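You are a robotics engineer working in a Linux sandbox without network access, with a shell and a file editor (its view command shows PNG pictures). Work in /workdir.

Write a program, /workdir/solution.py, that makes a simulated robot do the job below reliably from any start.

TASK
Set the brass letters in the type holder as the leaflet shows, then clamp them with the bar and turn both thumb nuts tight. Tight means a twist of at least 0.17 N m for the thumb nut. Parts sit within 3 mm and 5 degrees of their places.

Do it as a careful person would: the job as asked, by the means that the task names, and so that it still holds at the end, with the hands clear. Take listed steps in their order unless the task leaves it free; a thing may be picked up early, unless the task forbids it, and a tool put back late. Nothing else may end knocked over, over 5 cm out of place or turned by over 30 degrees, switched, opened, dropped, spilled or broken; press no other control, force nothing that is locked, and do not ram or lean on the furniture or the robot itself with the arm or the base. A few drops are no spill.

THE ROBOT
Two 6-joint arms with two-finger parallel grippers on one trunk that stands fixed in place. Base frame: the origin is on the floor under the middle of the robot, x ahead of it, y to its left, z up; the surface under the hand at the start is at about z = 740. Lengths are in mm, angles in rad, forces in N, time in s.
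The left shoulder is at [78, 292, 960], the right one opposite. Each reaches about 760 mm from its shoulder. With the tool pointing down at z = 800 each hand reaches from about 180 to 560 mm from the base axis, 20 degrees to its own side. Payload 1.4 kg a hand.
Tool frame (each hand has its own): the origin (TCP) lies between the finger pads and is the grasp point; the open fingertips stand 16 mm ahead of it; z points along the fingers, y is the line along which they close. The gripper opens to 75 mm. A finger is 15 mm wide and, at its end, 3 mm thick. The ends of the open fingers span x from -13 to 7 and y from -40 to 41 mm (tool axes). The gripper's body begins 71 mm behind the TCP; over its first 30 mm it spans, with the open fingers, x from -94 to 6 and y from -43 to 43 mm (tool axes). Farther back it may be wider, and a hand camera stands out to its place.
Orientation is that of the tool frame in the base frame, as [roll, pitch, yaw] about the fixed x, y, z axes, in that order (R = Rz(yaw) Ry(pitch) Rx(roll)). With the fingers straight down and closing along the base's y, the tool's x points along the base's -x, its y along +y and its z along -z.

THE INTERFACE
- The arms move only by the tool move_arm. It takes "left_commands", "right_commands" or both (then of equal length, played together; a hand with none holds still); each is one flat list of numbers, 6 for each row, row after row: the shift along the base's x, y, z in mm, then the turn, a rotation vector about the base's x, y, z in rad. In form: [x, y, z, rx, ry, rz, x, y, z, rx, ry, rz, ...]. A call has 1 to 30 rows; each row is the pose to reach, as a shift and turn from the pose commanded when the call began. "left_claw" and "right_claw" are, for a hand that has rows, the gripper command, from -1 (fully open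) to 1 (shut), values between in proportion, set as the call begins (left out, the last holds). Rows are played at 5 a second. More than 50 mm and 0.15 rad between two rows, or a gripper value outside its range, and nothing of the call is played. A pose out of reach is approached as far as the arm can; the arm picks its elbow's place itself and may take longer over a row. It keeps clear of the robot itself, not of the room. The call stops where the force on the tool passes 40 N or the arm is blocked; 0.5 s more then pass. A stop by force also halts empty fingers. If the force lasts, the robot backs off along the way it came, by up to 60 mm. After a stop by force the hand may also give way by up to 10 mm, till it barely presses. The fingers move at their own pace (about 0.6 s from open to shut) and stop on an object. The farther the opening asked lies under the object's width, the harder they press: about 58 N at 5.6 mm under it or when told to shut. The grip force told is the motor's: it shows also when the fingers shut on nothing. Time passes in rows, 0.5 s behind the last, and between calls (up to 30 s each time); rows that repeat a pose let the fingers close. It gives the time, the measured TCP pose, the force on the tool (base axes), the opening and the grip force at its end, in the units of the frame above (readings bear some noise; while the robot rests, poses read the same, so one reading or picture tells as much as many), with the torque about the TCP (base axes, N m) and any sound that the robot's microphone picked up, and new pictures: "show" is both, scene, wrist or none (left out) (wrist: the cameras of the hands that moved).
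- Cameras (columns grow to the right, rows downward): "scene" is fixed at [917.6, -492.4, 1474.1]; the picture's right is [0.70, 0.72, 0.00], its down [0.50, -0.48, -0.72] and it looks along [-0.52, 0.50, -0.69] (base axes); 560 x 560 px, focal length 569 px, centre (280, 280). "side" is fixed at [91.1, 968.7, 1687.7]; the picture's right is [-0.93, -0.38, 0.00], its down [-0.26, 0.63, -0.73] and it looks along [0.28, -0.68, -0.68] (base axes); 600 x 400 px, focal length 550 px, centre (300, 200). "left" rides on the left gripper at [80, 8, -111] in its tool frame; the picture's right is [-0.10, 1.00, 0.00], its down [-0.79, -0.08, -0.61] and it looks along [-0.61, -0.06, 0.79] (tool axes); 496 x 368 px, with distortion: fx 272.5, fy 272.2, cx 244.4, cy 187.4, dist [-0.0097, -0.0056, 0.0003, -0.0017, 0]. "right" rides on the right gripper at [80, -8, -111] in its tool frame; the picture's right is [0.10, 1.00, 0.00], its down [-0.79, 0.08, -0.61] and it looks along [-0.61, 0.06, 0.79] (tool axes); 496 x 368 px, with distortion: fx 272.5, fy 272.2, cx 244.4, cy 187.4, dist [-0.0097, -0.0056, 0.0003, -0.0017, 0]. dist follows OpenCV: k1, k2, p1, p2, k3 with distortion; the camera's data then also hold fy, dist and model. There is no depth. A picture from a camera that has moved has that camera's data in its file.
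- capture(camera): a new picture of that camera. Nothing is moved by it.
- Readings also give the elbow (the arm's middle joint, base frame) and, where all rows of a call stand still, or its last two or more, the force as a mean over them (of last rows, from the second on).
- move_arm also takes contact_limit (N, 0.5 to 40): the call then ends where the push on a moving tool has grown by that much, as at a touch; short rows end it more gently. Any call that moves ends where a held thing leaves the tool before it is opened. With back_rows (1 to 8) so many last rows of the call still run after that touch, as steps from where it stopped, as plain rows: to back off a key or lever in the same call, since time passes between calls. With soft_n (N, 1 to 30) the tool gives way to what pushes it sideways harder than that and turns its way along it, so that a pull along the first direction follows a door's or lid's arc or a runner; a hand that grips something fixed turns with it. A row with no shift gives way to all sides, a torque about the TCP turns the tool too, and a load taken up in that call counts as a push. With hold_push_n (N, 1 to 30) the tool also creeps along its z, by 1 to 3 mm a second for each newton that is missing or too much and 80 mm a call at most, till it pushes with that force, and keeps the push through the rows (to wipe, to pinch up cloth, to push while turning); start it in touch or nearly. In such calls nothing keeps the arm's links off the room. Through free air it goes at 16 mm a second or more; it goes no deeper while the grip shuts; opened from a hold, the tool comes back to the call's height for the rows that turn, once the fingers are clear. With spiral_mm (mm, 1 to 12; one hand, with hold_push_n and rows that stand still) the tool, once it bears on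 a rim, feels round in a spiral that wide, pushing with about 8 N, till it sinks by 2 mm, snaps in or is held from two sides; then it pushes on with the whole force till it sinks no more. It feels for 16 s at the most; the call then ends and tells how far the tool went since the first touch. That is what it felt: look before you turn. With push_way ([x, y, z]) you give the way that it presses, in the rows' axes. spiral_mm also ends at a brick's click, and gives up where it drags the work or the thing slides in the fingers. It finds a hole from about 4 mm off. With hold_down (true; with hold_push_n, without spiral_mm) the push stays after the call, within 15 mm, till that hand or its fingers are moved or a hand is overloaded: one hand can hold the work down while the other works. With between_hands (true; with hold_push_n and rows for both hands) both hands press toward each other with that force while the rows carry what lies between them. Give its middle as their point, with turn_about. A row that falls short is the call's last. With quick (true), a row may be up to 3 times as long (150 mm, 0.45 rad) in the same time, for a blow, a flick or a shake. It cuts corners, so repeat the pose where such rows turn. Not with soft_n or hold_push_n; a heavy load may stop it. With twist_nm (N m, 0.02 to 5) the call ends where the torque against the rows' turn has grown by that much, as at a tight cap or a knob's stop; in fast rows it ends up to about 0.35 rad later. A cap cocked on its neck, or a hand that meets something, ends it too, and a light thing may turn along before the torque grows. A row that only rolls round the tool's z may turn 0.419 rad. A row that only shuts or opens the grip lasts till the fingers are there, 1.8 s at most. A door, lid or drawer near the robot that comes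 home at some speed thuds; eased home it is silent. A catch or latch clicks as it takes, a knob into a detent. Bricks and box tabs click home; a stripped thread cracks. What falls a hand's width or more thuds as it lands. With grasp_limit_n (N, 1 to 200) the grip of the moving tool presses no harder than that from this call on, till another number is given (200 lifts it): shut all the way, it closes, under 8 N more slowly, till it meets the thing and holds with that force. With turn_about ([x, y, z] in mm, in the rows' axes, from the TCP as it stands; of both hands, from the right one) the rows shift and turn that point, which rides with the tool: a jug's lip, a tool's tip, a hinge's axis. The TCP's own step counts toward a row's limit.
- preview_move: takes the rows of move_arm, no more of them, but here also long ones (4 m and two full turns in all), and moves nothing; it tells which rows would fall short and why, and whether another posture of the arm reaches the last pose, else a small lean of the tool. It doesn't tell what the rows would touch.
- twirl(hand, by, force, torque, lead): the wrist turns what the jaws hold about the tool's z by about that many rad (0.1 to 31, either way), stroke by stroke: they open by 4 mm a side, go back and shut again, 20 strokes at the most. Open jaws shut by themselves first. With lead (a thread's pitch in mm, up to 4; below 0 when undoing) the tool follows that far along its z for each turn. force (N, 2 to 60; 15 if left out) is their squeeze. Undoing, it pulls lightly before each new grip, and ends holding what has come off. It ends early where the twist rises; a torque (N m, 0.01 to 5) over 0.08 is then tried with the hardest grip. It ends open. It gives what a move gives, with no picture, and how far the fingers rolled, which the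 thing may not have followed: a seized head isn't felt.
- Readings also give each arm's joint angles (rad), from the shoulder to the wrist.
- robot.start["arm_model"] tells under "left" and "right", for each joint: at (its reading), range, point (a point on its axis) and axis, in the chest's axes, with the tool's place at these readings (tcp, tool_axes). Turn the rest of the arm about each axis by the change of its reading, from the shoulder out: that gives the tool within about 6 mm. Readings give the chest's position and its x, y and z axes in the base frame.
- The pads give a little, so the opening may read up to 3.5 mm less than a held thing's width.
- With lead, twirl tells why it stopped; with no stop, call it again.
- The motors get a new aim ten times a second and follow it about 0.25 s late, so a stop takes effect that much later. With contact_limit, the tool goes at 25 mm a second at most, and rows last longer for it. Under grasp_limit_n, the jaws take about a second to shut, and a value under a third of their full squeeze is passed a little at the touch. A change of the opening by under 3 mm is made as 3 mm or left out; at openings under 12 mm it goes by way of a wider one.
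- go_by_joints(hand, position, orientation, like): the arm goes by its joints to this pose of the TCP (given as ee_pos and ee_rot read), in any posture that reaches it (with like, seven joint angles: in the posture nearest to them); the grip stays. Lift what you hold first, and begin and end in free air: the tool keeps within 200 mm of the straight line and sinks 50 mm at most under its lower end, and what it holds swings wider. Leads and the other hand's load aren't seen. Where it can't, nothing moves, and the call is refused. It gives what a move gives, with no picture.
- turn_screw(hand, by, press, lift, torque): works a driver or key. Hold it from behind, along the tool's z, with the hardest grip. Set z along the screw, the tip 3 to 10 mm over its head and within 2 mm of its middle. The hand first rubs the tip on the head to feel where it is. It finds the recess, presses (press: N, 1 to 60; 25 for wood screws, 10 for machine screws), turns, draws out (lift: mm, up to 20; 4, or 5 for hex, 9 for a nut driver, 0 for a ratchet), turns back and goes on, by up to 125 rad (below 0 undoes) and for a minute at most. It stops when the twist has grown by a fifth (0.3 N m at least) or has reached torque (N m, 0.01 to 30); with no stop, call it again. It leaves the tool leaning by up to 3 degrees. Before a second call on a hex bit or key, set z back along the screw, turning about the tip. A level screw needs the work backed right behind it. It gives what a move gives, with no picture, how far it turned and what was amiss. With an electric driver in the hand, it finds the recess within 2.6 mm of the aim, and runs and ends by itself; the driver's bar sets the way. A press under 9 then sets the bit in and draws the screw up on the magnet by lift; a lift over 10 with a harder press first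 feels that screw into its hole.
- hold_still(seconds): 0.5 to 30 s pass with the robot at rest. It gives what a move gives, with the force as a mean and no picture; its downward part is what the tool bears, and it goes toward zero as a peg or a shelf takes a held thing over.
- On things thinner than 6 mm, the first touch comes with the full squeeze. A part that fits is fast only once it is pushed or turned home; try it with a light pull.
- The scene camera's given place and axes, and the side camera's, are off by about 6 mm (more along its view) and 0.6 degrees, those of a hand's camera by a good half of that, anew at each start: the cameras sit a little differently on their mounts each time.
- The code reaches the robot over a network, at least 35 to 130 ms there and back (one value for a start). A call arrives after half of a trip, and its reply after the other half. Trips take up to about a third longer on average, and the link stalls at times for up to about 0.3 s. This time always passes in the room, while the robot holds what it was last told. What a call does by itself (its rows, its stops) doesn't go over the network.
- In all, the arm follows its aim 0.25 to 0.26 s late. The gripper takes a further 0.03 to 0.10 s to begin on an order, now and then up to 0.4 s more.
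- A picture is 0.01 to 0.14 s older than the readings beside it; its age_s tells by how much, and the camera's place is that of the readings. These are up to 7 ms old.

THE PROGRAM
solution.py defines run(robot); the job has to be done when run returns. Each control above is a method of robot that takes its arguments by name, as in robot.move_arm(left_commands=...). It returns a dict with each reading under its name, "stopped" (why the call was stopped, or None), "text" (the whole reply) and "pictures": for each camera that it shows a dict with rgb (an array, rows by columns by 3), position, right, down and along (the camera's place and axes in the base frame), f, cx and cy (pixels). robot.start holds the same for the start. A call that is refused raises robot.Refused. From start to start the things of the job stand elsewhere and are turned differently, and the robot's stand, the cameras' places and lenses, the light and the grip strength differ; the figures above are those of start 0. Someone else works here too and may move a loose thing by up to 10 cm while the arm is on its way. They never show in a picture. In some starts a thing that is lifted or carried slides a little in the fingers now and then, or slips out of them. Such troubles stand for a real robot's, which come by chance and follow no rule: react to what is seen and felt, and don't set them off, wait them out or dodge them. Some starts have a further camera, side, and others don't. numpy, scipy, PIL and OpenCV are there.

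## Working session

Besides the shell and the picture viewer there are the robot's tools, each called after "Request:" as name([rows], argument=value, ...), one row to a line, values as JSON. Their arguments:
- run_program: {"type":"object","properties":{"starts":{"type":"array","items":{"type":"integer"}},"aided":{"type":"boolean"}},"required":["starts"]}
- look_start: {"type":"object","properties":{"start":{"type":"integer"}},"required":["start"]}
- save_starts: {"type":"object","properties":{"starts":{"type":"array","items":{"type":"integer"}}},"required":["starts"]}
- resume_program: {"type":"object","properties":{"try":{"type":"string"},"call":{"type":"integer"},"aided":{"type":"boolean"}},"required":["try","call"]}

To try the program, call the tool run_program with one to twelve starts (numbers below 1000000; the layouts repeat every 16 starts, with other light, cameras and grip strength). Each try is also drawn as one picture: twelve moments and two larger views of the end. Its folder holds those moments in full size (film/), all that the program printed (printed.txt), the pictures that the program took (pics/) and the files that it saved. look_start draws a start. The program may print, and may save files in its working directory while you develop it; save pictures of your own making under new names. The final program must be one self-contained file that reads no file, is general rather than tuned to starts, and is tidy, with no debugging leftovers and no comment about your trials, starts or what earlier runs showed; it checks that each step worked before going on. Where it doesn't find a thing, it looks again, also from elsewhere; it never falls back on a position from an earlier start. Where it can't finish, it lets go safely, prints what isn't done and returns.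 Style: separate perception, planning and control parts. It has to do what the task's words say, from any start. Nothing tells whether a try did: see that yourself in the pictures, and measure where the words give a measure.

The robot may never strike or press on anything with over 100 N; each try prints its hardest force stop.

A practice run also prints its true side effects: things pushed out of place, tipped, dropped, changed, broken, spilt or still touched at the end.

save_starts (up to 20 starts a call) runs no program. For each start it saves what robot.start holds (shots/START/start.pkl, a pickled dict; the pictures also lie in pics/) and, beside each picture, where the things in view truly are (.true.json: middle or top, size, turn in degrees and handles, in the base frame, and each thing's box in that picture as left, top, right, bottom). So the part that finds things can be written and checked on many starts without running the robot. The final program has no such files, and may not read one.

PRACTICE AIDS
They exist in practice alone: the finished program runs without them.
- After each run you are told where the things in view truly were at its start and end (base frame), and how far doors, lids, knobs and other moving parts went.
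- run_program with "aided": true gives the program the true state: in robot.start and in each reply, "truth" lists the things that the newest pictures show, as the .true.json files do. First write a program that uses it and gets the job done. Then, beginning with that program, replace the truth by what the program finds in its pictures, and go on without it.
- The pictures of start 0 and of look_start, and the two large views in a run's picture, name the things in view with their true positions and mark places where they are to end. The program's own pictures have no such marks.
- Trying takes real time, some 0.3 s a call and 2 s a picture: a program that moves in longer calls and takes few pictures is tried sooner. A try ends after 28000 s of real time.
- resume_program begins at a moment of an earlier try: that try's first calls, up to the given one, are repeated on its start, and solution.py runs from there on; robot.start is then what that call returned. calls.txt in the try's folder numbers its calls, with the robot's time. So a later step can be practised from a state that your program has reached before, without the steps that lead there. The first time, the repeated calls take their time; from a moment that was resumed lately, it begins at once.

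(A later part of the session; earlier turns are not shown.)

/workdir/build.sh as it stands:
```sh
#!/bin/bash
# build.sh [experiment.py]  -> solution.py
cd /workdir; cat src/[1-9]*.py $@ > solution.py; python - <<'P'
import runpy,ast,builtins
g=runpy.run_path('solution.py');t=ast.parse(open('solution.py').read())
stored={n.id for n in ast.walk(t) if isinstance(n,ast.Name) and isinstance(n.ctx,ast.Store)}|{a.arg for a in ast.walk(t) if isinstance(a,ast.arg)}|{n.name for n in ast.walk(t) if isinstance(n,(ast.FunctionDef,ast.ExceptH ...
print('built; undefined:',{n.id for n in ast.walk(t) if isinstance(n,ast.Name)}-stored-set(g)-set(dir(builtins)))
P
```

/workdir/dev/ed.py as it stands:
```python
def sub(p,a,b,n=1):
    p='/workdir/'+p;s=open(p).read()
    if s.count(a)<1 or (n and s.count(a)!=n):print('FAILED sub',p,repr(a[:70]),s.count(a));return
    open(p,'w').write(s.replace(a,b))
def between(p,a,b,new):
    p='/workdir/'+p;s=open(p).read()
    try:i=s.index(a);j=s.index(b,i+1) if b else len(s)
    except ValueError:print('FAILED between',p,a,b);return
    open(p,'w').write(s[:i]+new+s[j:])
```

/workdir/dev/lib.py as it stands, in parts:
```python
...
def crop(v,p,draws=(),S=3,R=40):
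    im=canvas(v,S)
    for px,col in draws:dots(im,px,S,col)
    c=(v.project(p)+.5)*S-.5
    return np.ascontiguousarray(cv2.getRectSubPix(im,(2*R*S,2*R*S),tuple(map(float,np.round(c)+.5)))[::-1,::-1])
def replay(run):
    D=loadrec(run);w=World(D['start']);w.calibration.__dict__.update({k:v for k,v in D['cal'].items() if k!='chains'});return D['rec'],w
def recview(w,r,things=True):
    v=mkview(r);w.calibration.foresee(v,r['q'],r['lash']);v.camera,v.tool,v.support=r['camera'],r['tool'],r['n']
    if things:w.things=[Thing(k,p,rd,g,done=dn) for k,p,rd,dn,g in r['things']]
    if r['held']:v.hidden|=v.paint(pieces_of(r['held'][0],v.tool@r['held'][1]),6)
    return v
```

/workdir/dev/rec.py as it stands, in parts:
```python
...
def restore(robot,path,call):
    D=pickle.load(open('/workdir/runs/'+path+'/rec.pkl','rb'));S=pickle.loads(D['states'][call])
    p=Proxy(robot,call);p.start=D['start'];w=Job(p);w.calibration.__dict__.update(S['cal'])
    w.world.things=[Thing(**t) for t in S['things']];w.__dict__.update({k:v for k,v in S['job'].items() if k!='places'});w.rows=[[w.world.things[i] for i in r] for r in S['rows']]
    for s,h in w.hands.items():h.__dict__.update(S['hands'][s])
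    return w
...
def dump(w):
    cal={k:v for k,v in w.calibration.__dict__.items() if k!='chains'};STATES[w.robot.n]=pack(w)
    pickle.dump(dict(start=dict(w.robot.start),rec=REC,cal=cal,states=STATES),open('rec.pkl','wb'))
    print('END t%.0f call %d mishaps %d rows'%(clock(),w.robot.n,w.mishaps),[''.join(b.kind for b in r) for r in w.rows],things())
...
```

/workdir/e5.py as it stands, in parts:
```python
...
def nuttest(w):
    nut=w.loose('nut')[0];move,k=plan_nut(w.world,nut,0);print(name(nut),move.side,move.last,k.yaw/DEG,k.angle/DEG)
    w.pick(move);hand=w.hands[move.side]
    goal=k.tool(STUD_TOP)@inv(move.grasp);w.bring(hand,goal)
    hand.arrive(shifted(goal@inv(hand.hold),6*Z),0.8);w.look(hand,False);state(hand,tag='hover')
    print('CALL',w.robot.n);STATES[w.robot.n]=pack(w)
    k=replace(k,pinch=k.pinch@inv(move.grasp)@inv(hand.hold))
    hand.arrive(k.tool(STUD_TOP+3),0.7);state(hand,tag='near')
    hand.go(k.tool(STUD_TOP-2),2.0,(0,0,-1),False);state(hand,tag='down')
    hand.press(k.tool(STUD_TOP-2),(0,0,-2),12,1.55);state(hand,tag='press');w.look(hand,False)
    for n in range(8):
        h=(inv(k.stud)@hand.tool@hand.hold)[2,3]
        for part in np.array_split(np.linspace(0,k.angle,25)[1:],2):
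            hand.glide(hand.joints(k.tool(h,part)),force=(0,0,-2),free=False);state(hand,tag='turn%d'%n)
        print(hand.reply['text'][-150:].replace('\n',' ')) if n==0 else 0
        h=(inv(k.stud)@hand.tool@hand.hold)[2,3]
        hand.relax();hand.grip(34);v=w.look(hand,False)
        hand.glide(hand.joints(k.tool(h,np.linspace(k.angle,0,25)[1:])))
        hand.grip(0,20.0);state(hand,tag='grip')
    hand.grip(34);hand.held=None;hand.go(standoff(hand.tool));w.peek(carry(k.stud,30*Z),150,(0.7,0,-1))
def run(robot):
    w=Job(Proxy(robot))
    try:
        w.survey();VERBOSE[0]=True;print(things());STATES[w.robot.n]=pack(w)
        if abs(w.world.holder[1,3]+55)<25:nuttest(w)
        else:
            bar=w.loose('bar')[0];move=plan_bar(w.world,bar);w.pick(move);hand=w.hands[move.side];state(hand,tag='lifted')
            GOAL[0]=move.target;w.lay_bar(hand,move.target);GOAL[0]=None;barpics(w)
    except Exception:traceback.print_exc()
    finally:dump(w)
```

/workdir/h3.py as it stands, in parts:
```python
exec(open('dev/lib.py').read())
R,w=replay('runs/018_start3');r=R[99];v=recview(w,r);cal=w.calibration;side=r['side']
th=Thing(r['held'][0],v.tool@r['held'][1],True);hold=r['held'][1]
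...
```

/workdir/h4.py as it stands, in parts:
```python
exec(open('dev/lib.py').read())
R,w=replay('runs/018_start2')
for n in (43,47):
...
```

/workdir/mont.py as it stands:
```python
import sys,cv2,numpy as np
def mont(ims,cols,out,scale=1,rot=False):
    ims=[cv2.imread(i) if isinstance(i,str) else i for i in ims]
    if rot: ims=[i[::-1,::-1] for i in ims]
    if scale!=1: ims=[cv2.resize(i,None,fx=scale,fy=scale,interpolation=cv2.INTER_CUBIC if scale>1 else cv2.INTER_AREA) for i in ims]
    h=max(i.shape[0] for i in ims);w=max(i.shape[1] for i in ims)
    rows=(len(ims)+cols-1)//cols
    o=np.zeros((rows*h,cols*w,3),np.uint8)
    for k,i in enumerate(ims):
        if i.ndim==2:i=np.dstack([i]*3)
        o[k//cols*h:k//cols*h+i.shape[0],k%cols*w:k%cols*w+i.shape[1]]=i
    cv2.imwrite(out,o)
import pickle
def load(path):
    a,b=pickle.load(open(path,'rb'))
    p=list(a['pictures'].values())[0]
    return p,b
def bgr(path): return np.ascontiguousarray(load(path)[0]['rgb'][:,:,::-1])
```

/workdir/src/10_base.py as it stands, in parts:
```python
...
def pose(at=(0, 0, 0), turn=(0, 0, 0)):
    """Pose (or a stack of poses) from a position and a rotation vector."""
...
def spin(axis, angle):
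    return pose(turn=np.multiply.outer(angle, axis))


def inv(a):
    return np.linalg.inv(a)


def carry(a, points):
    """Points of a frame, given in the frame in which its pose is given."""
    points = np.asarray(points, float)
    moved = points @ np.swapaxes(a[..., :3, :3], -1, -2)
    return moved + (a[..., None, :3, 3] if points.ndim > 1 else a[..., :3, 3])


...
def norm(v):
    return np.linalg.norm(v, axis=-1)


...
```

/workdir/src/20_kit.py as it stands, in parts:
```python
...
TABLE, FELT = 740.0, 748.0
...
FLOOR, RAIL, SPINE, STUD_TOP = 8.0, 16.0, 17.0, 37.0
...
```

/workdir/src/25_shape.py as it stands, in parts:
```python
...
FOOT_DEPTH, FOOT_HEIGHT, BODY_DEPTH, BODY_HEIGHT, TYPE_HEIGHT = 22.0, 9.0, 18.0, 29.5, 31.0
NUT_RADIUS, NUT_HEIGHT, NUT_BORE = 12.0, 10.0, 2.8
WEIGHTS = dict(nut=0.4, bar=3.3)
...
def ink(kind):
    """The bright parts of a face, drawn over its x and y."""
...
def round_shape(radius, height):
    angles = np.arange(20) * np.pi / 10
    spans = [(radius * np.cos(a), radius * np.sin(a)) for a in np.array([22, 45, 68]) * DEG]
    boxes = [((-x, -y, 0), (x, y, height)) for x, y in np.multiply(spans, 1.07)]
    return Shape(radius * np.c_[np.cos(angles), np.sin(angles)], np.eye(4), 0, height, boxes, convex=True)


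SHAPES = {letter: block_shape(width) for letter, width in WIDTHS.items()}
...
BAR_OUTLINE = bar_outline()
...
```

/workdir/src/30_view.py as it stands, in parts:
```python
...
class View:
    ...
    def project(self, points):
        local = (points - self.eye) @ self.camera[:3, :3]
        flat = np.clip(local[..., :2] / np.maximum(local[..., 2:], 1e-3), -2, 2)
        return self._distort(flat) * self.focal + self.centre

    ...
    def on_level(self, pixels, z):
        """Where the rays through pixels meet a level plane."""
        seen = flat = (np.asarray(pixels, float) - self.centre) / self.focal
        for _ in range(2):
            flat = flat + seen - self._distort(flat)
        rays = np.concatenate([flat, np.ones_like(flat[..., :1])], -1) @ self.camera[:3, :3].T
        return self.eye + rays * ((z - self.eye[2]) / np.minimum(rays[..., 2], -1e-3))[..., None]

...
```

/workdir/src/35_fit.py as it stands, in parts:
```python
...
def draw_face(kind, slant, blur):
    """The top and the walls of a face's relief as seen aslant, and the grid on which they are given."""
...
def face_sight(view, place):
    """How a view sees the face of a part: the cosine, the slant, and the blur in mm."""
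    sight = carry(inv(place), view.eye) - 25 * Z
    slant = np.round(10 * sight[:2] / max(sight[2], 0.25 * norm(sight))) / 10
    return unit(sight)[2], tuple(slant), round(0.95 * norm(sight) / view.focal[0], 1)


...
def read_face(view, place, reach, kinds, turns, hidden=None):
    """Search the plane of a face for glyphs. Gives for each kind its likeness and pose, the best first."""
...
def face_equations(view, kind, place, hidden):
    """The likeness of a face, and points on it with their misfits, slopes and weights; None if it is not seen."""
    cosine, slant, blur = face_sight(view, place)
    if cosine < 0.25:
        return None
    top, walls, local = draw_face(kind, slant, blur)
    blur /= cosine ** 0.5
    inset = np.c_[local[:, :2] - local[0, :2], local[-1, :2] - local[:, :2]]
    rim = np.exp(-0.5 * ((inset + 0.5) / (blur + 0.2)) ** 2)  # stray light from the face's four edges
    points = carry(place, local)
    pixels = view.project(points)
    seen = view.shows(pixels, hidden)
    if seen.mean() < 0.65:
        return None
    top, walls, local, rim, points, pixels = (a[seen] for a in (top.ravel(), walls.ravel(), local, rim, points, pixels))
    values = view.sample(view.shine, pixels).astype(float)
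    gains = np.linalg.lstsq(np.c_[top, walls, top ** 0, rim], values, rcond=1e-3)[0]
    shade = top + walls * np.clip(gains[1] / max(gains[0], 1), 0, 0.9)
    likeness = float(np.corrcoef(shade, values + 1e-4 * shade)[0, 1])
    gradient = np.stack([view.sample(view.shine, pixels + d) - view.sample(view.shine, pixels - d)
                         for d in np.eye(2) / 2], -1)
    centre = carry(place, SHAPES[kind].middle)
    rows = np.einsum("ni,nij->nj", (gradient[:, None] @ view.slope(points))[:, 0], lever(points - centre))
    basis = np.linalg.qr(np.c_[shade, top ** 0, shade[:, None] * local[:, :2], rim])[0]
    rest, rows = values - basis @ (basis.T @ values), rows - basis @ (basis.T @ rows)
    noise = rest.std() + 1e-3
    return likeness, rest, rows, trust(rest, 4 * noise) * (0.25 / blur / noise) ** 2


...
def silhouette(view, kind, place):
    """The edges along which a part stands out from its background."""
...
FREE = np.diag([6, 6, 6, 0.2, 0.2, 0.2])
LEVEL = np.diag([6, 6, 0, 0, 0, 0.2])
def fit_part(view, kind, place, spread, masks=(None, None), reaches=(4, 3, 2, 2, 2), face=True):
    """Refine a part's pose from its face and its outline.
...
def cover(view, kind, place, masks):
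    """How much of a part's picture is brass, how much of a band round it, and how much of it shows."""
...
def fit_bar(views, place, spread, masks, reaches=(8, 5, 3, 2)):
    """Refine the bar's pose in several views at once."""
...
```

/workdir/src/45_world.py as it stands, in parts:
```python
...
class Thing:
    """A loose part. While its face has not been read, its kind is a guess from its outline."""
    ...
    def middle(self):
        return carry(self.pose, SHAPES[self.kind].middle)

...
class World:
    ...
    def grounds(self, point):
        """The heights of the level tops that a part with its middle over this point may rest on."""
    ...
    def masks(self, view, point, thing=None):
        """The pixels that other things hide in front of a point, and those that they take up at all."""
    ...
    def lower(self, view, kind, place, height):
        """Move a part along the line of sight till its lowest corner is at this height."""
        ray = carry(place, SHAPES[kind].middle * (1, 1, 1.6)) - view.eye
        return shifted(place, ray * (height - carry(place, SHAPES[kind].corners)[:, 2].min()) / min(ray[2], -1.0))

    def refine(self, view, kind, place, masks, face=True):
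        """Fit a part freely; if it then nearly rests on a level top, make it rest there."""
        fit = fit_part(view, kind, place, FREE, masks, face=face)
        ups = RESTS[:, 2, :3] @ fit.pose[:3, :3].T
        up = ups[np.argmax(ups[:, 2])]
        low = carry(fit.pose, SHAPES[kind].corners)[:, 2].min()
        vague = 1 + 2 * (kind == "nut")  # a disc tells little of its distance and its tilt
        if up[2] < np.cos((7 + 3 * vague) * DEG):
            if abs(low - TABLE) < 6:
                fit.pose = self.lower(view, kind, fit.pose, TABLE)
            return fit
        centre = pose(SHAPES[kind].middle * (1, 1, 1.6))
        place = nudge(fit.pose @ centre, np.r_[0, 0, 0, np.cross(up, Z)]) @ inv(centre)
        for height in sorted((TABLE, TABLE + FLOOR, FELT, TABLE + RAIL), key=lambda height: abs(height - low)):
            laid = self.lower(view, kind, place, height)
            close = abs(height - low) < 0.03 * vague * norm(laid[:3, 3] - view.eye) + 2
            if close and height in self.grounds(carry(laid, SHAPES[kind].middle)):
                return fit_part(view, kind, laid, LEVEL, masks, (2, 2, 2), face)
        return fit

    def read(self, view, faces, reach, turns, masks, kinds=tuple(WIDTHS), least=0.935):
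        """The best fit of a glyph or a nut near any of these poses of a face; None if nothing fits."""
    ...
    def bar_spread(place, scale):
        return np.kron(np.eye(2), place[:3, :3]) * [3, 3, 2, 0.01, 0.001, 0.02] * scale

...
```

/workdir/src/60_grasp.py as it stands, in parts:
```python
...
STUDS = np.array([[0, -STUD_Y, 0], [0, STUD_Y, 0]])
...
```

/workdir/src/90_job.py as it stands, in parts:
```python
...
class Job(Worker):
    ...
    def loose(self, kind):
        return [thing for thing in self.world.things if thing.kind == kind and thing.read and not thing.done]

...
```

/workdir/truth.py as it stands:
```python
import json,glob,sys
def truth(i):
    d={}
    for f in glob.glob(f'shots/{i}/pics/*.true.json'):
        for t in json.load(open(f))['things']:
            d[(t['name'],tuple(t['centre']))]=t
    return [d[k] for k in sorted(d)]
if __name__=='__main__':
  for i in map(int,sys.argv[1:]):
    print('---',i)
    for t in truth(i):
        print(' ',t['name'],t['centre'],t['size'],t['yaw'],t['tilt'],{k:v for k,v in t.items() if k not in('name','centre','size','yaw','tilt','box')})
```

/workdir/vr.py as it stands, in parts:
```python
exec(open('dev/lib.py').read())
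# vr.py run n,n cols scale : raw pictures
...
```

View /tmp/a.png

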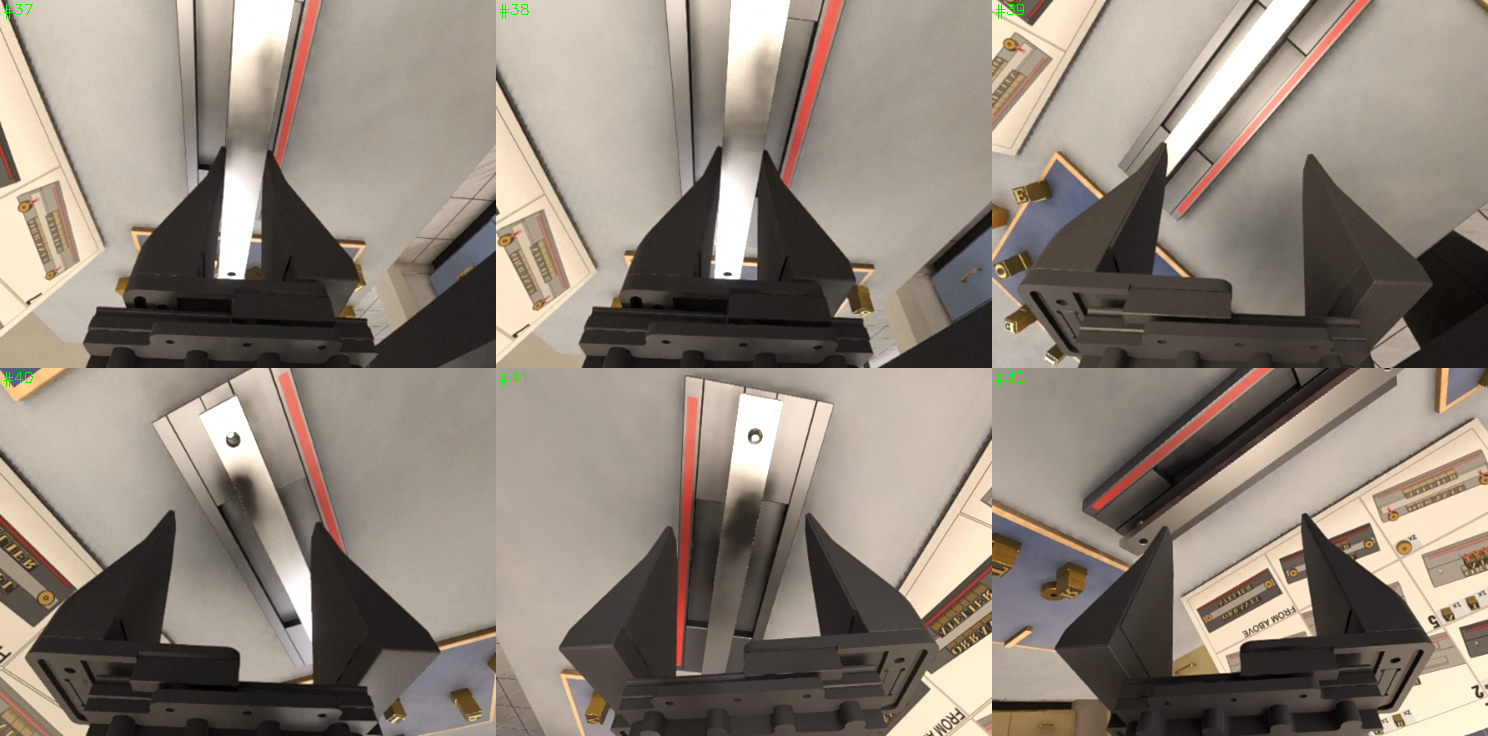

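View /tmp/b.png

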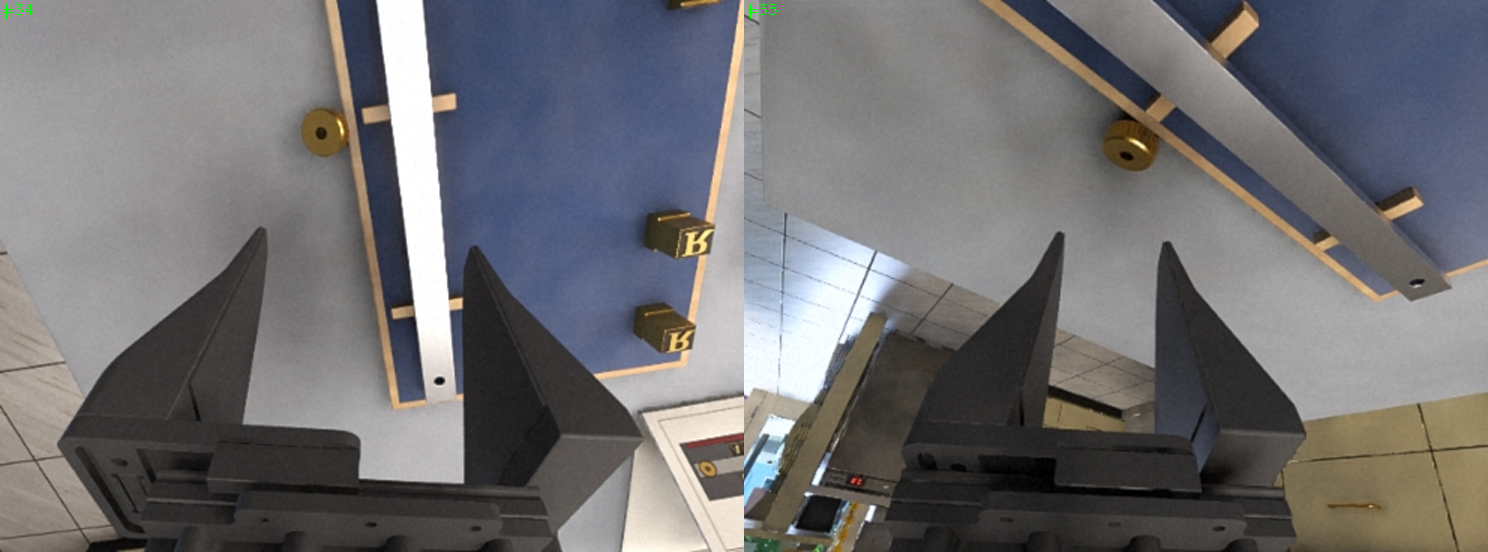

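```bash
cd /workdir && cat > h5.py <<'E'
exec(open('dev/lib.py').read())
R,w=replay('runs/019_start1');ims=[]
for n in (34,35):
    v=recview(w,R[n]);T=[t for t in w.things if norm(t.middle[:2]-(300,-460))<25][0];print(n,T.kind,T.middle,T.pose[:3,2],R[n]['n'],v.eye)
    m=w.masks(v,T.middle,T)
    p=pose(v.on_level(v.project(T.middle),747)-5*Z)
    for z in (747,755,765):
        p=pose(v.on_level(v.project(T.middle),z)-5*Z);k,l,p=read_face(v,p,14,('nut',),[0],m[0])[0]
        f=fit_part(v,'nut',p,FREE,m);c=carry(f.pose,5*Z);print(z,c,f.pose[:3,2],f.face,f.outline)
        ims.append(crop(v,c,[(v.project(silhouette(v,'nut',f.pose).points),(0,255,0)),(v.project(carry(f.pose,[[0,0,10.]])),(0,0,255))],5,24))
R,w=replay('runs/019_start7');im2=[]
for n,p in ((40,(0,-112.5,40)),(41,(0,112.5,40)),(42,(0,112.5,35))):
    v=recview(w,R[n]);b=[t for t in w.things if t.kind=='bar'][0]
    f=fit_bar([v],b.pose,w.bar_spread(b.pose,1.0),[v.hidden]);print(n,(inv(w.holder)@f.pose)[:3,3],f.outline,carry(inv(w.holder)@f.pose,STUDS))
    ring=carry(spin(Z,np.arange(12)*np.pi/6),3*X)+(0,p[1],STUD_TOP)
    im2.append(crop(v,carry(w.holder,p),[(v.project(carry(f.pose,BAR_OUTLINE.points)),(0,255,0)),(v.project(carry(w.holder,ring)),(0,0,255))],8,30))
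cv2.imwrite('/tmp/a.png',np.vstack([np.hstack(ims),np.hstack(im2)]))
E
OMP_NUM_THREADS=1 python h5.py
```

```text
34 lump [ 302.15 -453.13  761.  ] [0. 0. 1.] 71 [ 289.16 -450.09  990.18]
747 [ 310.16 -458.38  746.07] [0.   0.04 1.  ] 0.4833823174109256 0.0
755 [ 298.63 -466.77  768.86] [ 0.01 -0.23  0.97] 0.9906175649808128 0.8895005956271168
765 [ 298.52 -466.59  771.  ] [ 0.01 -0.24  0.97] 0.9909022972163672 0.8613483815540177
35 nut [ 299.22 -469.79  767.01] [-0.09  0.34  0.94] 38 [ 236.2  -360.7   904.08]
747 [ 299.79 -466.77  751.47] [ 0.04 -0.23  0.97] 0.9607540941437888 0.47813901084012883
755 [ 296.31 -460.16  760.02] [ 0.02 -0.32  0.95] 0.9835482379932909 0.8082639114091871
765 [ 295.01 -457.89  763.07] [ 0.02 -0.34  0.94] 0.9833940194985613 0.753197638037145
40 [-0.84  2.2  35.43] 0.9605784976369857 [[  -0.93  114.7    36.  ]
 [  -0.75 -110.3    34.85]]
41 [-0.76  1.03 36.3 ] 0.9490420890992001 [[  -0.86  113.52   35.39]
 [  -0.66 -111.47   37.21]]
42 [-4.71  5.6  40.71] 0.977811872512459 [[  -5.    118.1    41.26]
 [  -4.41 -106.9    40.15]]
```

View /tmp/a.png

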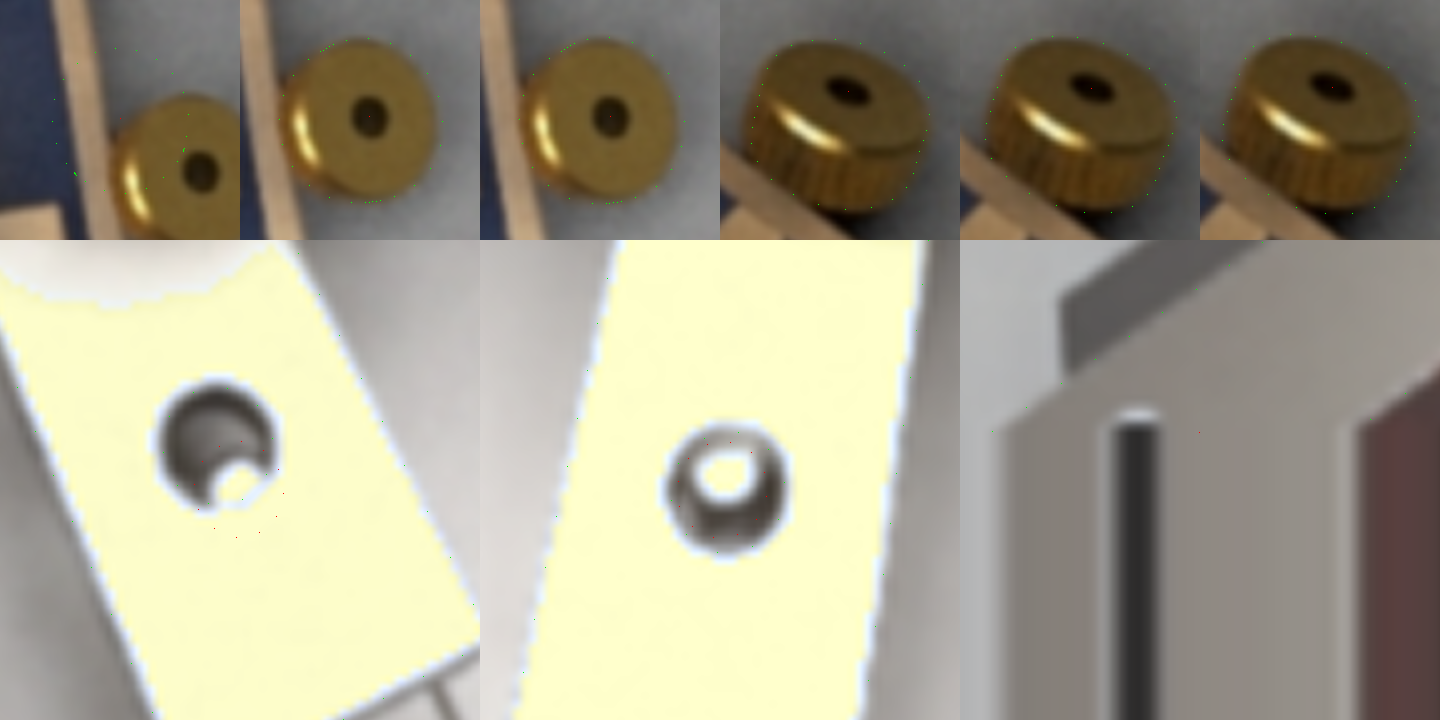

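```bash
cd /workdir && cat > h6.py <<'E'
exec(open('dev/lib.py').read())
for rad,h in ((12,10),(12.5,10),(13,10),(13,11),(13,9),(13,12)):
  SHAPES['nut']=round_shape(rad,h);NUT_HEIGHT=float(h);draw_face.cache_clear();out=[]
  for run in ('019_start7','018_start3','018_start2','019_start1'):
    R,w=replay('runs/'+run);nuts=[Thing(k,p,True) for k,p,rd,*_ in R[min(len(R)-1,60)]['things'] if k=='nut' and rd and p[2,2]>.99]
    for r in R[16:100]:
        if r.get('n',0)<60:continue
        v=recview(w,r,False)
        for t in nuts:
            if norm(t.middle-v.eye)<290 and cover(v,'nut',t.pose,(v.hidden,v.hidden))[2]>.99 and face_sight(v,t.pose)[0]>.5:
                f=fit_part(v,'nut',t.pose,np.diag([20,20,20,0,0,0.]),(v.hidden,v.hidden),(4,3,2,2,2,2))
                if f.face>.93:out.append((f.pose[2,3]-748,f.outline,norm(t.middle-v.eye)))
  out=np.array(out);print(rad,h,len(out),np.median(out,0),out.std(0))
E
OMP_NUM_THREADS=1 python h6.py
```

```text
12 10 15 [ 10.83   0.7  249.47] [ 3.59  0.11 16.14]
12.5 10 15 [  9.84   0.58 249.47] [ 4.36  0.17 16.14]
13 10 15 [  5.58   0.5  249.47] [ 3.73  0.15 16.14]
13 11 16 [  3.38   0.5  249.27] [ 4.16  0.14 18.32]
13 9 15 [  8.13   0.5  249.91] [ 3.31  0.13 16.15]
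13 12 16 [  1.27   0.5  248.83] [ 4.57  0.13 18.31]
```

```bash
cd /workdir && cat > /tmp/e.py <<'E'
import sys;sys.path.insert(0,'dev')
from ed import sub,between
W='src/45_world.py'
sub(W,'''            if abs(low - TABLE) < 6:
                fit.pose = self.lower(view, kind, fit.pose, TABLE)
            return fit
''','''            for height in (TABLE, FELT):  # it leans on something, with its lowest corner on the ground
                laid = self.lower(view, kind, fit.pose, height)
                foot = min(carry(laid, SHAPES[kind].corners), key=lambda corner: corner[2])
                if abs(height - low) < 6 * vague ** 1.4 and height in self.grounds(foot):
                    fit.pose = laid
                    break
            return fit
''')
s=open('e5.py').read()
s=s[:s.index('def run(')].replace("w.loose('nut')[0]","w.loose('nut')[-1]")
open('e6.py','w').write(s+'''def run(robot):
    w=restore(robot,'019_start1',112);VERBOSE[0]=True
    try:nuttest(w)
    except Exception:traceback.print_exc()
    finally:dump(w)
''')
E
python /tmp/e.py && ./build.sh dev/rec.py e6.py; sed -n '110,115p' runs/019_start1/calls.txt | cut -c1-150
```

```text
built; undefined: set()
110 183.9 s preview_move
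111 187.9 s move_arm
112 188.0 s capture
113 188.9 s preview_move
114 193.5 s move_arm
115 193.6 s capture
```

Request:
resume_program(try="019_start1", call=112)

```text
start 1: the program ran to its end; ended at 193 s after 3 calls; force stops 0; side effects: none; picture: runs/020_start1/film.png
truly, at the start (base frame, mm): type holder middle [380.0, -55.0, 758.0], turned -90.0 degrees; letter o block middle [264.0, 304.0, 763.0], turned 100.0 degrees; letter r block middle [449.0, 175.0, 763.0], turned -152.0 degrees; letter r block middle [447.0, -270.0, 763.0], turned -90.0 degrees; letter a block middle [496.0, 355.0, 755.0], turned 179.0 degrees; letter v block middle [252.0, -270.0, 763.0], turned -90.0 degrees; letter e block middle [173.0, 232.0, 749.0], turned -37.0 degrees; letter l block middle [309.0, 152.0, 763.0], turned 141.0 degrees; letter a block middle [235.0, 191.0, 763.0], turned 39.0 degrees; letter t block middle [181.0, -336.0, 755.0], turned -50.0 degrees; letter e block middle [343.0, 341.0, 763.0], turned 161.0 degrees; letter l block middle [214.0, 155.0, 763.0], turned -99.0 degrees; letter i block middle [208.0, 300.0, 763.0], turned 179.0 degrees; letter e block middle [344.0, 219.0, 763.0], turned -101.0 degrees; letter r block middle [382.0, -270.0, 763.0], turned -90.0 degrees; clamp bar middle [350.0, -420.0, 760.0], turned 0.0 degrees
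truly, at the end (base frame, mm): type holder middle [380.0, -55.0, 758.0], turned -90.0 degrees; letter o block middle [264.0, 304.0, 763.0], turned 100.0 degrees; letter r block middle [449.0, 175.0, 763.0], turned -152.0 degrees; letter r block middle [447.0, -270.0, 763.0], turned -90.0 degrees; letter a block middle [496.0, 355.0, 755.0], turned 179.0 degrees; letter v block middle [252.0, -270.0, 763.0], turned -90.0 degrees; letter e block middle [173.0, 232.0, 749.0], turned -37.0 degrees; letter l block middle [309.0, 152.0, 763.0], turned 141.0 degrees; letter a block middle [235.0, 191.0, 763.0], turned 39.0 degrees; letter t block middle [181.0, -336.0, 755.0], turned -50.0 degrees; letter e block middle [343.0, 341.0, 763.0], turned 161.0 degrees; letter l block middle [214.0, 155.0, 763.0], turned -99.0 degrees; letter i block middle [208.0, 300.0, 763.0], turned 179.0 degrees; letter e block middle [344.0, 219.0, 763.0], turned -101.0 degrees; letter r block middle [382.0, -270.0, 763.0], turned -90.0 degrees; clamp bar middle [350.0, -420.0, 760.0], turned 0.0 degrees
nut(460,-357,753) right True -249.99999999999997 180.0
  pick nut(460,-357,753) right w24 cost 1.3 last  [t188 c112]
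     look #0 r t193 n43 jump [-1.1  0.5 -0.2]
Traceback (most recent call last):
  File "solution.py", line 2489, in run
    try:nuttest(w)
        ~~~~~~~^^^
  File "solution.py", line 2469, in nuttest
    w.pick(move);hand=w.hands[move.side]
    ~~~~~~^^^^^^
  File "solution.py", line 2423, in g
    try:return f(self,*a,**k)
               ~^^^^^^^^^^^^^
  File "solution.py", line 2119, in pick
    hand = self.take_hold(move)
  File "solution.py", line 2096, in take_hold
    raise Interrupted(f"the {kind} is not as it was")
<run_path>.Interrupted: the nut is not as it was
END t193 call 115 mishaps 0 rows ['', ''] F!(383,168,763) E(351,218,763) P!(254,236,763) R!(456,174,763) O!(271,303,763) E!(351,341,763) A(504,354,755) A!(242,191,763) L(316,151,763) I!(215,300,763) nut?(190,233,752 t90) L!(221,154,763) bar(352,-422,763) R!(388,-271,763) R!(453,-272,763) nut!(299,-470,767 t20) V!(258,-271,763) T(186,-337,755) nut?(461,-354,749 t22)
```

```bash
cd /workdir && cat > h7.py <<'E'
exec(open('dev/lib.py').read())
R,w=replay('runs/020_start1');ims=[]
v=recview(w,R[0]);T=[t for t in w.things if norm(t.middle[:2]-(460,-357))<25][0];m=w.masks(v,T.middle,T);print(v.eye)
for rad,h in ((12,10),(13,10),(13,12),(12.5,11)):
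    SHAPES['nut']=round_shape(rad,h);NUT_HEIGHT=float(h);draw_face.cache_clear()
    k,l,p=read_face(v,T.pose,14,('nut',),[0],m[0])[0]
    for sp in (LEVEL,FREE):
        f=fit_part(v,'nut',p,sp,m);c=carry(f.pose,5*Z);print(rad,h,l,c,f.pose[:3,2],f.face,f.outline)
        ims.append(crop(v,c,[(v.project(silhouette(v,'nut',f.pose).points),(0,255,0)),(v.project(carry(f.pose,[[0,0,h]])),(0,0,255))],6,30))
cv2.imwrite('/tmp/a.png',np.vstack([np.hstack(ims[::2]),np.hstack(ims[1::2])]))
E
OMP_NUM_THREADS=1 python h7.py
```

```text
[ 452.39 -442.85  925.76]
12 10 0.8904015421867371 [ 460.44 -357.2   753.  ] [-0. -0.  1.] 0.8976868385495899 0.6531154565692459
12 10 0.8904015421867371 [ 459.86 -362.04  762.71] [ 0.03 -0.04  1.  ] 0.9020430213687469 0.6297615490255478
13 10 0.8904015421867371 [ 460.4  -357.25  753.  ] [-0. -0.  1.] 0.8994601080150472 0.50631647652888
13 10 0.8904015421867371 [ 459.83 -360.42  760.08] [ 0.05 -0.09  0.99] 0.900878602149448 0.2543132926925675
13 12 0.9014944434165955 [ 460.3  -358.26  753.  ] [-0. -0.  1.] 0.9010916853938505 0.4371718148192346
13 12 0.9014944434165955 [ 459.81 -360.5   758.61] [ 0.04 -0.09  1.  ] 0.8994884561731972 0.21449404601473773
12.5 11 0.8912940621376038 [ 460.39 -357.72  753.  ] [-0. -0.  1.] 0.898654959209071 0.6211602075559246
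12.5 11 0.8912940621376038 [ 459.81 -360.91  760.18] [ 0.04 -0.09  1.  ] 0.9005808766352685 0.49517920301861174
```

View /tmp/a.png

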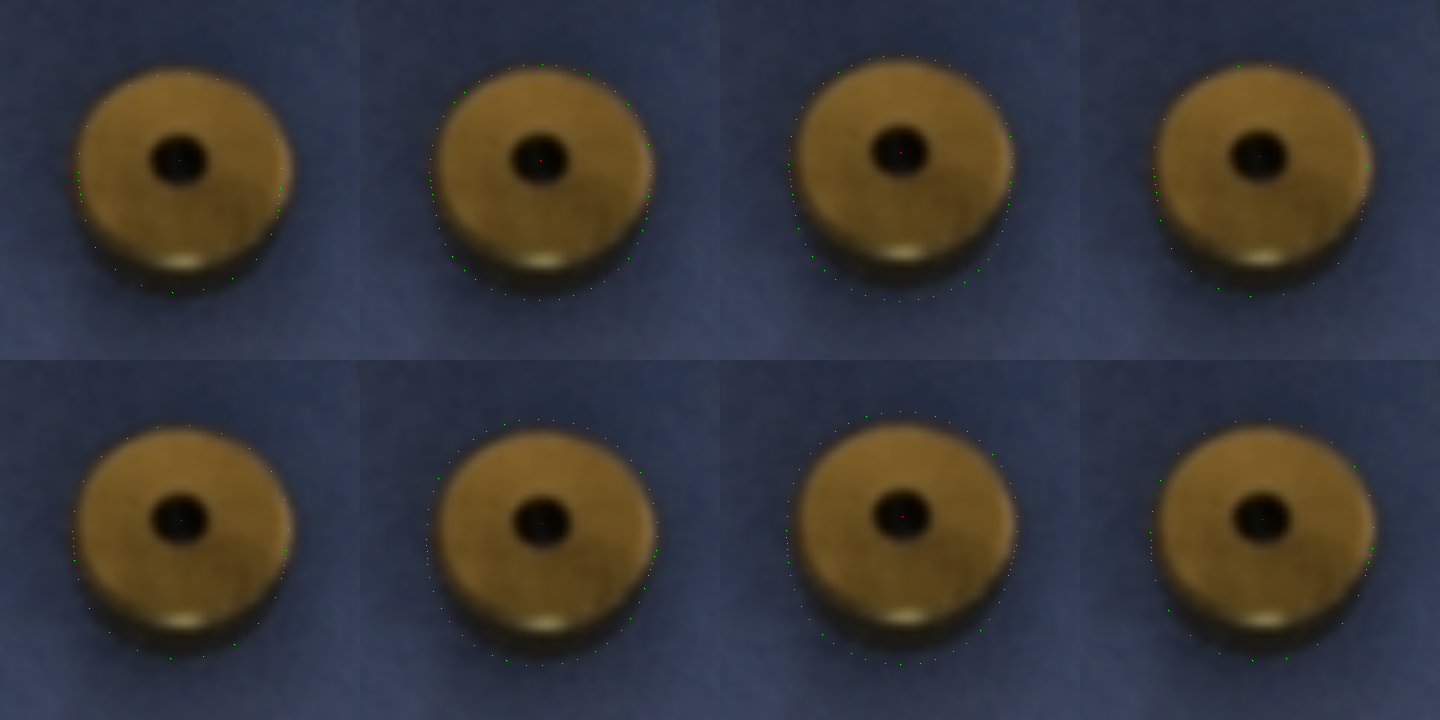

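```bash
cd /workdir && cat > /tmp/e.py <<'E'
import sys;sys.path.insert(0,'dev')
from ed import sub,between
F='src/35_fit.py'
sub(F,'''    likeness = float(np.corrcoef(shade, values + 1e-4 * shade)[0, 1])
''','''    lit = np.c_[shade, top ** 0, shade[:, None] * local[:, :2]]
    model = lit @ np.linalg.lstsq(lit, values, rcond=1e-3)[0] if kind == "nut" else shade  # a nut's sheen is uneven
    likeness = float(np.corrcoef(model + 1e-4 * shade, values + 1e-4 * shade)[0, 1] * np.sign(gains[0]) ** (kind == "nut"))
''')
sub(F,"basis = np.linalg.qr(np.c_[shade, top ** 0, shade[:, None] * local[:, :2], rim])[0]","basis = np.linalg.qr(np.c_[lit, rim])[0]")
E
python /tmp/e.py; cat > h6.py <<'E'
exec(open('dev/lib.py').read())
D=[]
for run in ('019_start7','018_start3','018_start2','019_start1','020_start1'):
    R,w=replay('runs/'+run);nuts=[Thing(k,p,True) for k,p,rd,*_ in R[min(len(R)-1,60)]['things'] if k=='nut' and rd and p[2,2]>.99]
    for r in R[:100]:
        if r.get('n',0)<40:continue
        v=recview(w,r,False)
        for t in nuts:
            if norm(t.middle-v.eye)<290 and cover(v,'nut',t.pose,(v.hidden,v.hidden))[2]>.99 and face_sight(v,t.pose)[0]>.5:D.append((v,t))
for rad,h,b in ((12,10,2.8),(12,10,3.1),(12.3,10,3.1),(12.3,10,3.3),(12.5,10,3.2),(12.3,11,3.2),(12.3,9,3.2)):
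  SHAPES['nut']=round_shape(rad,h);NUT_HEIGHT=float(h);NUT_BORE=b;draw_face.cache_clear();ink.cache_clear();out=[]
  for v,t in D:
    f=fit_part(v,'nut',t.pose,np.diag([20,20,20,0,0,0.]),(v.hidden,v.hidden),(4,3,2,2,2,2));out.append((f.pose[2,3]-748,f.outline,f.face*100))
  out=np.array(out);print(rad,h,b,len(out),np.median(out,0),out.std(0),out.min(0))
E
OMP_NUM_THREADS=1 python h6.py
```

```text
12 10 2.8 19 [ 9.91  0.7  99.33] [3.4  0.1  1.42] [ 1.59  0.5  93.21]
12 10 3.1 19 [-0.99  0.69 99.82] [5.6  0.09 0.97] [-17.21   0.48  95.56]
12.3 10 3.1 19 [-1.35  0.7  99.82] [5.51 0.08 0.97] [-17.13   0.54  95.54]
12.3 10 3.3 19 [-14.24   0.59  99.82] [7.81 0.1  0.74] [-33.59   0.32  96.58]
12.5 10 3.2 19 [-8.01  0.71 99.83] [6.73 0.09 0.85] [-25.88   0.48  96.11]
12.3 11 3.2 19 [-9.81  0.7  99.83] [6.67 0.08 0.85] [-26.72   0.46  96.11]
12.3 9 3.2 19 [-5.08  0.66 99.83] [6.85 0.08 0.85] [-25.21   0.43  96.11]
```

```bash
cd /workdir && sed -i 's/NUT_RADIUS, NUT_HEIGHT, NUT_BORE = 12.0, 10.0, 2.8/NUT_RADIUS, NUT_HEIGHT, NUT_BORE = 12.0, 10.0, 3.1/' src/25_shape.py && ./build.sh dev/rec.py e6.py
```

```text
built; undefined: set()
```

Request:
resume_program(try="019_start1", call=112)

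```text
start 1: the program ran to its end; ended at 374 s after 81 calls; force stops 0; side effects: none; picture: runs/021_start1/film.png
truly, at the start (base frame, mm): type holder middle [380.0, -55.0, 758.0], turned -90.0 degrees; letter o block middle [264.0, 304.0, 763.0], turned 100.0 degrees; letter r block middle [449.0, 175.0, 763.0], turned -152.0 degrees; letter r block middle [447.0, -270.0, 763.0], turned -90.0 degrees; letter a block middle [496.0, 355.0, 755.0], turned 179.0 degrees; letter v block middle [252.0, -270.0, 763.0], turned -90.0 degrees; letter e block middle [173.0, 232.0, 749.0], turned -37.0 degrees; letter l block middle [309.0, 152.0, 763.0], turned 141.0 degrees; letter a block middle [235.0, 191.0, 763.0], turned 39.0 degrees; letter t block middle [181.0, -336.0, 755.0], turned -50.0 degrees; letter e block middle [343.0, 341.0, 763.0], turned 161.0 degrees; letter l block middle [214.0, 155.0, 763.0], turned -99.0 degrees; letter i block middle [208.0, 300.0, 763.0], turned 179.0 degrees; letter e block middle [344.0, 219.0, 763.0], turned -101.0 degrees; letter r block middle [382.0, -270.0, 763.0], turned -90.0 degrees; clamp bar middle [350.0, -420.0, 760.0], turned 0.0 degrees
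truly, at the end (base frame, mm): type holder middle [380.0, -55.0, 758.0], turned -90.0 degrees; letter o block middle [264.0, 304.0, 763.0], turned 100.0 degrees; letter r block middle [449.0, 175.0, 763.0], turned -152.0 degrees; letter r block middle [447.0, -270.0, 763.0], turned -90.0 degrees; letter a block middle [496.0, 355.0, 755.0], turned 179.0 degrees; letter v block middle [252.0, -270.0, 763.0], turned -90.0 degrees; letter e block middle [173.0, 232.0, 749.0], turned -37.0 degrees; letter l block middle [309.0, 152.0, 763.0], turned 141.0 degrees; letter a block middle [235.0, 191.0, 763.0], turned 39.0 degrees; letter t block middle [181.0, -336.0, 755.0], turned -50.0 degrees; letter e block middle [343.0, 341.0, 763.0], turned 161.0 degrees; letter l block middle [214.0, 155.0, 763.0], turned -99.0 degrees; letter i block middle [208.0, 300.0, 763.0], turned 179.0 degrees; letter e block middle [344.0, 219.0, 763.0], turned -101.0 degrees; letter r block middle [382.0, -270.0, 763.0], turned -90.0 degrees; clamp bar middle [350.0, -420.0, 760.0], turned 0.0 degrees
grip     t293 p[   1.7 -114.1   30.3] yaw 34.4 F[ 0.5  0.6 -1.1] M[0.02, -0.01, 0.0] lag[-0.8  0.1  0.2] [-0.1  0.2  0.3] op23.7 g17 
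    turn4    t297 p[  -0.1 -112.9   29.8] yaw -54.7 F[-0.3 -1.6  0.5] M[-0.01, 0.03, 0.01] lag[-1.5  0.1 -3.5] [ 0.1  0.5 -0.4] op23.7 g17 
    turn4    t301 p[   0.2 -112.    29.3] yaw -144.5 F[-0.6 -1.4  0.9] M[0.02, -0.07, 0.06] lag[-2.4 -1.1 -3.1] [-0.   0.8 -0.7] op23.7 g17 
     look #8 r t303 n125 jump [-0.1 -0.2  0.2] held [-0.2  0.1 -0.2  0.   0.2  0. ] f0.83 o0.64
    grip     t311 p[   1.2 -113.7   29.1] yaw 34.5 F[ 0.5 -0.3 -0.3] M[-0.04, 0.03, -0.03] lag[-0.6 -0.1  0.3] [ 0.  -0.   0.2] op23.7 g17 
    turn5    t315 p[   0.4 -112.9   28.7] yaw -54.6 F[-1.1 -1.4  0.8] M[0.01, -0.03, 0.03] lag[-1.8  0.2 -3.3] [ 0.2  0.4 -0.5] op23.7 g17 
    turn5    t319 p[   0.5 -112.9   28.2] yaw -144.7 F[-0.6 -0.1  0.4] M[-0.03, -0.12, 0.05] lag[-2.4 -0.4 -3. ] [-0.1  0.9 -0.4] op23.7 g16 
     look #9 r t321 n124 jump [-0.1  0.2  0. ] held UNSEEN
    grip     t329 p[   1.2 -114.    27.2] yaw 34.4 F[0.5 0.6 0.6] M[-0.01, 0.03, -0.01] lag[-0.6  0.2  1. ] [ 0.1 -0.   0.3] op23.7 g18 
    turn6    t333 p[  -0.4 -112.7   26.8] yaw -54.7 F[ 0.  -0.3  0.4] M[0.01, 0.04, 0.04] lag[-1.   0.  -3.3] [ 0.1  0.2 -0.4] op23.7 g17 
    turn6    t337 p[   0.  -112.1   26.4] yaw -144.6 F[-1.  -0.6  0.9] M[-0.04, -0.09, 0.04] lag[-2.  -1.2 -3. ] [-0.2  0.7 -0.5] op23.7 g17 
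     look #10 r t339 n126 jump [-0.1  0.2 -0. ] held UNSEEN
    grip     t347 p[   0.9 -114.    26.2] yaw 34.4 F[0.4 0.  0.6] M[-0.02, 0.03, -0.01] lag[-0.3  0.2  0.3] [-0.   0.2  0.3] op23.7 g16 
    turn7    t351 p[  -0.6 -113.1   25.8] yaw -54.7 F[-0.5 -1.5  0.1] M[-0.03, 0.03, 0.08] lag[-0.9  0.3 -3.3] [ 0.1  0.3 -0.5] op23.7 g17 
    turn7    t354 p[   0.1 -112.1   25.4] yaw -144.5 F[-1.5 -1.1  0. ] M[-0.02, -0.1, 0.06] lag[-2.1 -1.2 -3. ] [-0.2  0.8 -0.6] op23.7 g17 
     look #11 r t357 n123 jump [ 0.3 -0.5 -0.1] held UNSEEN
    grip     t365 p[   1.1 -114.1   24.1] yaw 34.4 F[ 0.2  0.1 -1. ] M[-0.03, 0.02, 0.01] lag[-0.6  0.4  1.3] [-0.1 -0.1  0.3] op23.7 g17 
     look #12 r t374 n214 jump [0.3 1.6 1.2]
END t374 call 193 mishaps 0 rows ['', ''] F!(383,168,763) E(351,218,763) P!(254,236,763) R!(456,174,763) O!(271,303,763) E!(351,341,763) A(504,354,755) A!(242,191,763) L(316,151,763) I!(215,300,763) nut?(190,233,752 t90) L!(221,154,763) bar(352,-422,763) R!(388,-271,763) R!(453,-271,763) nut!(299,-470,767 t20) V!(258,-271,763) T(186,-337,755) nut?(392,-166,768 t90)
```

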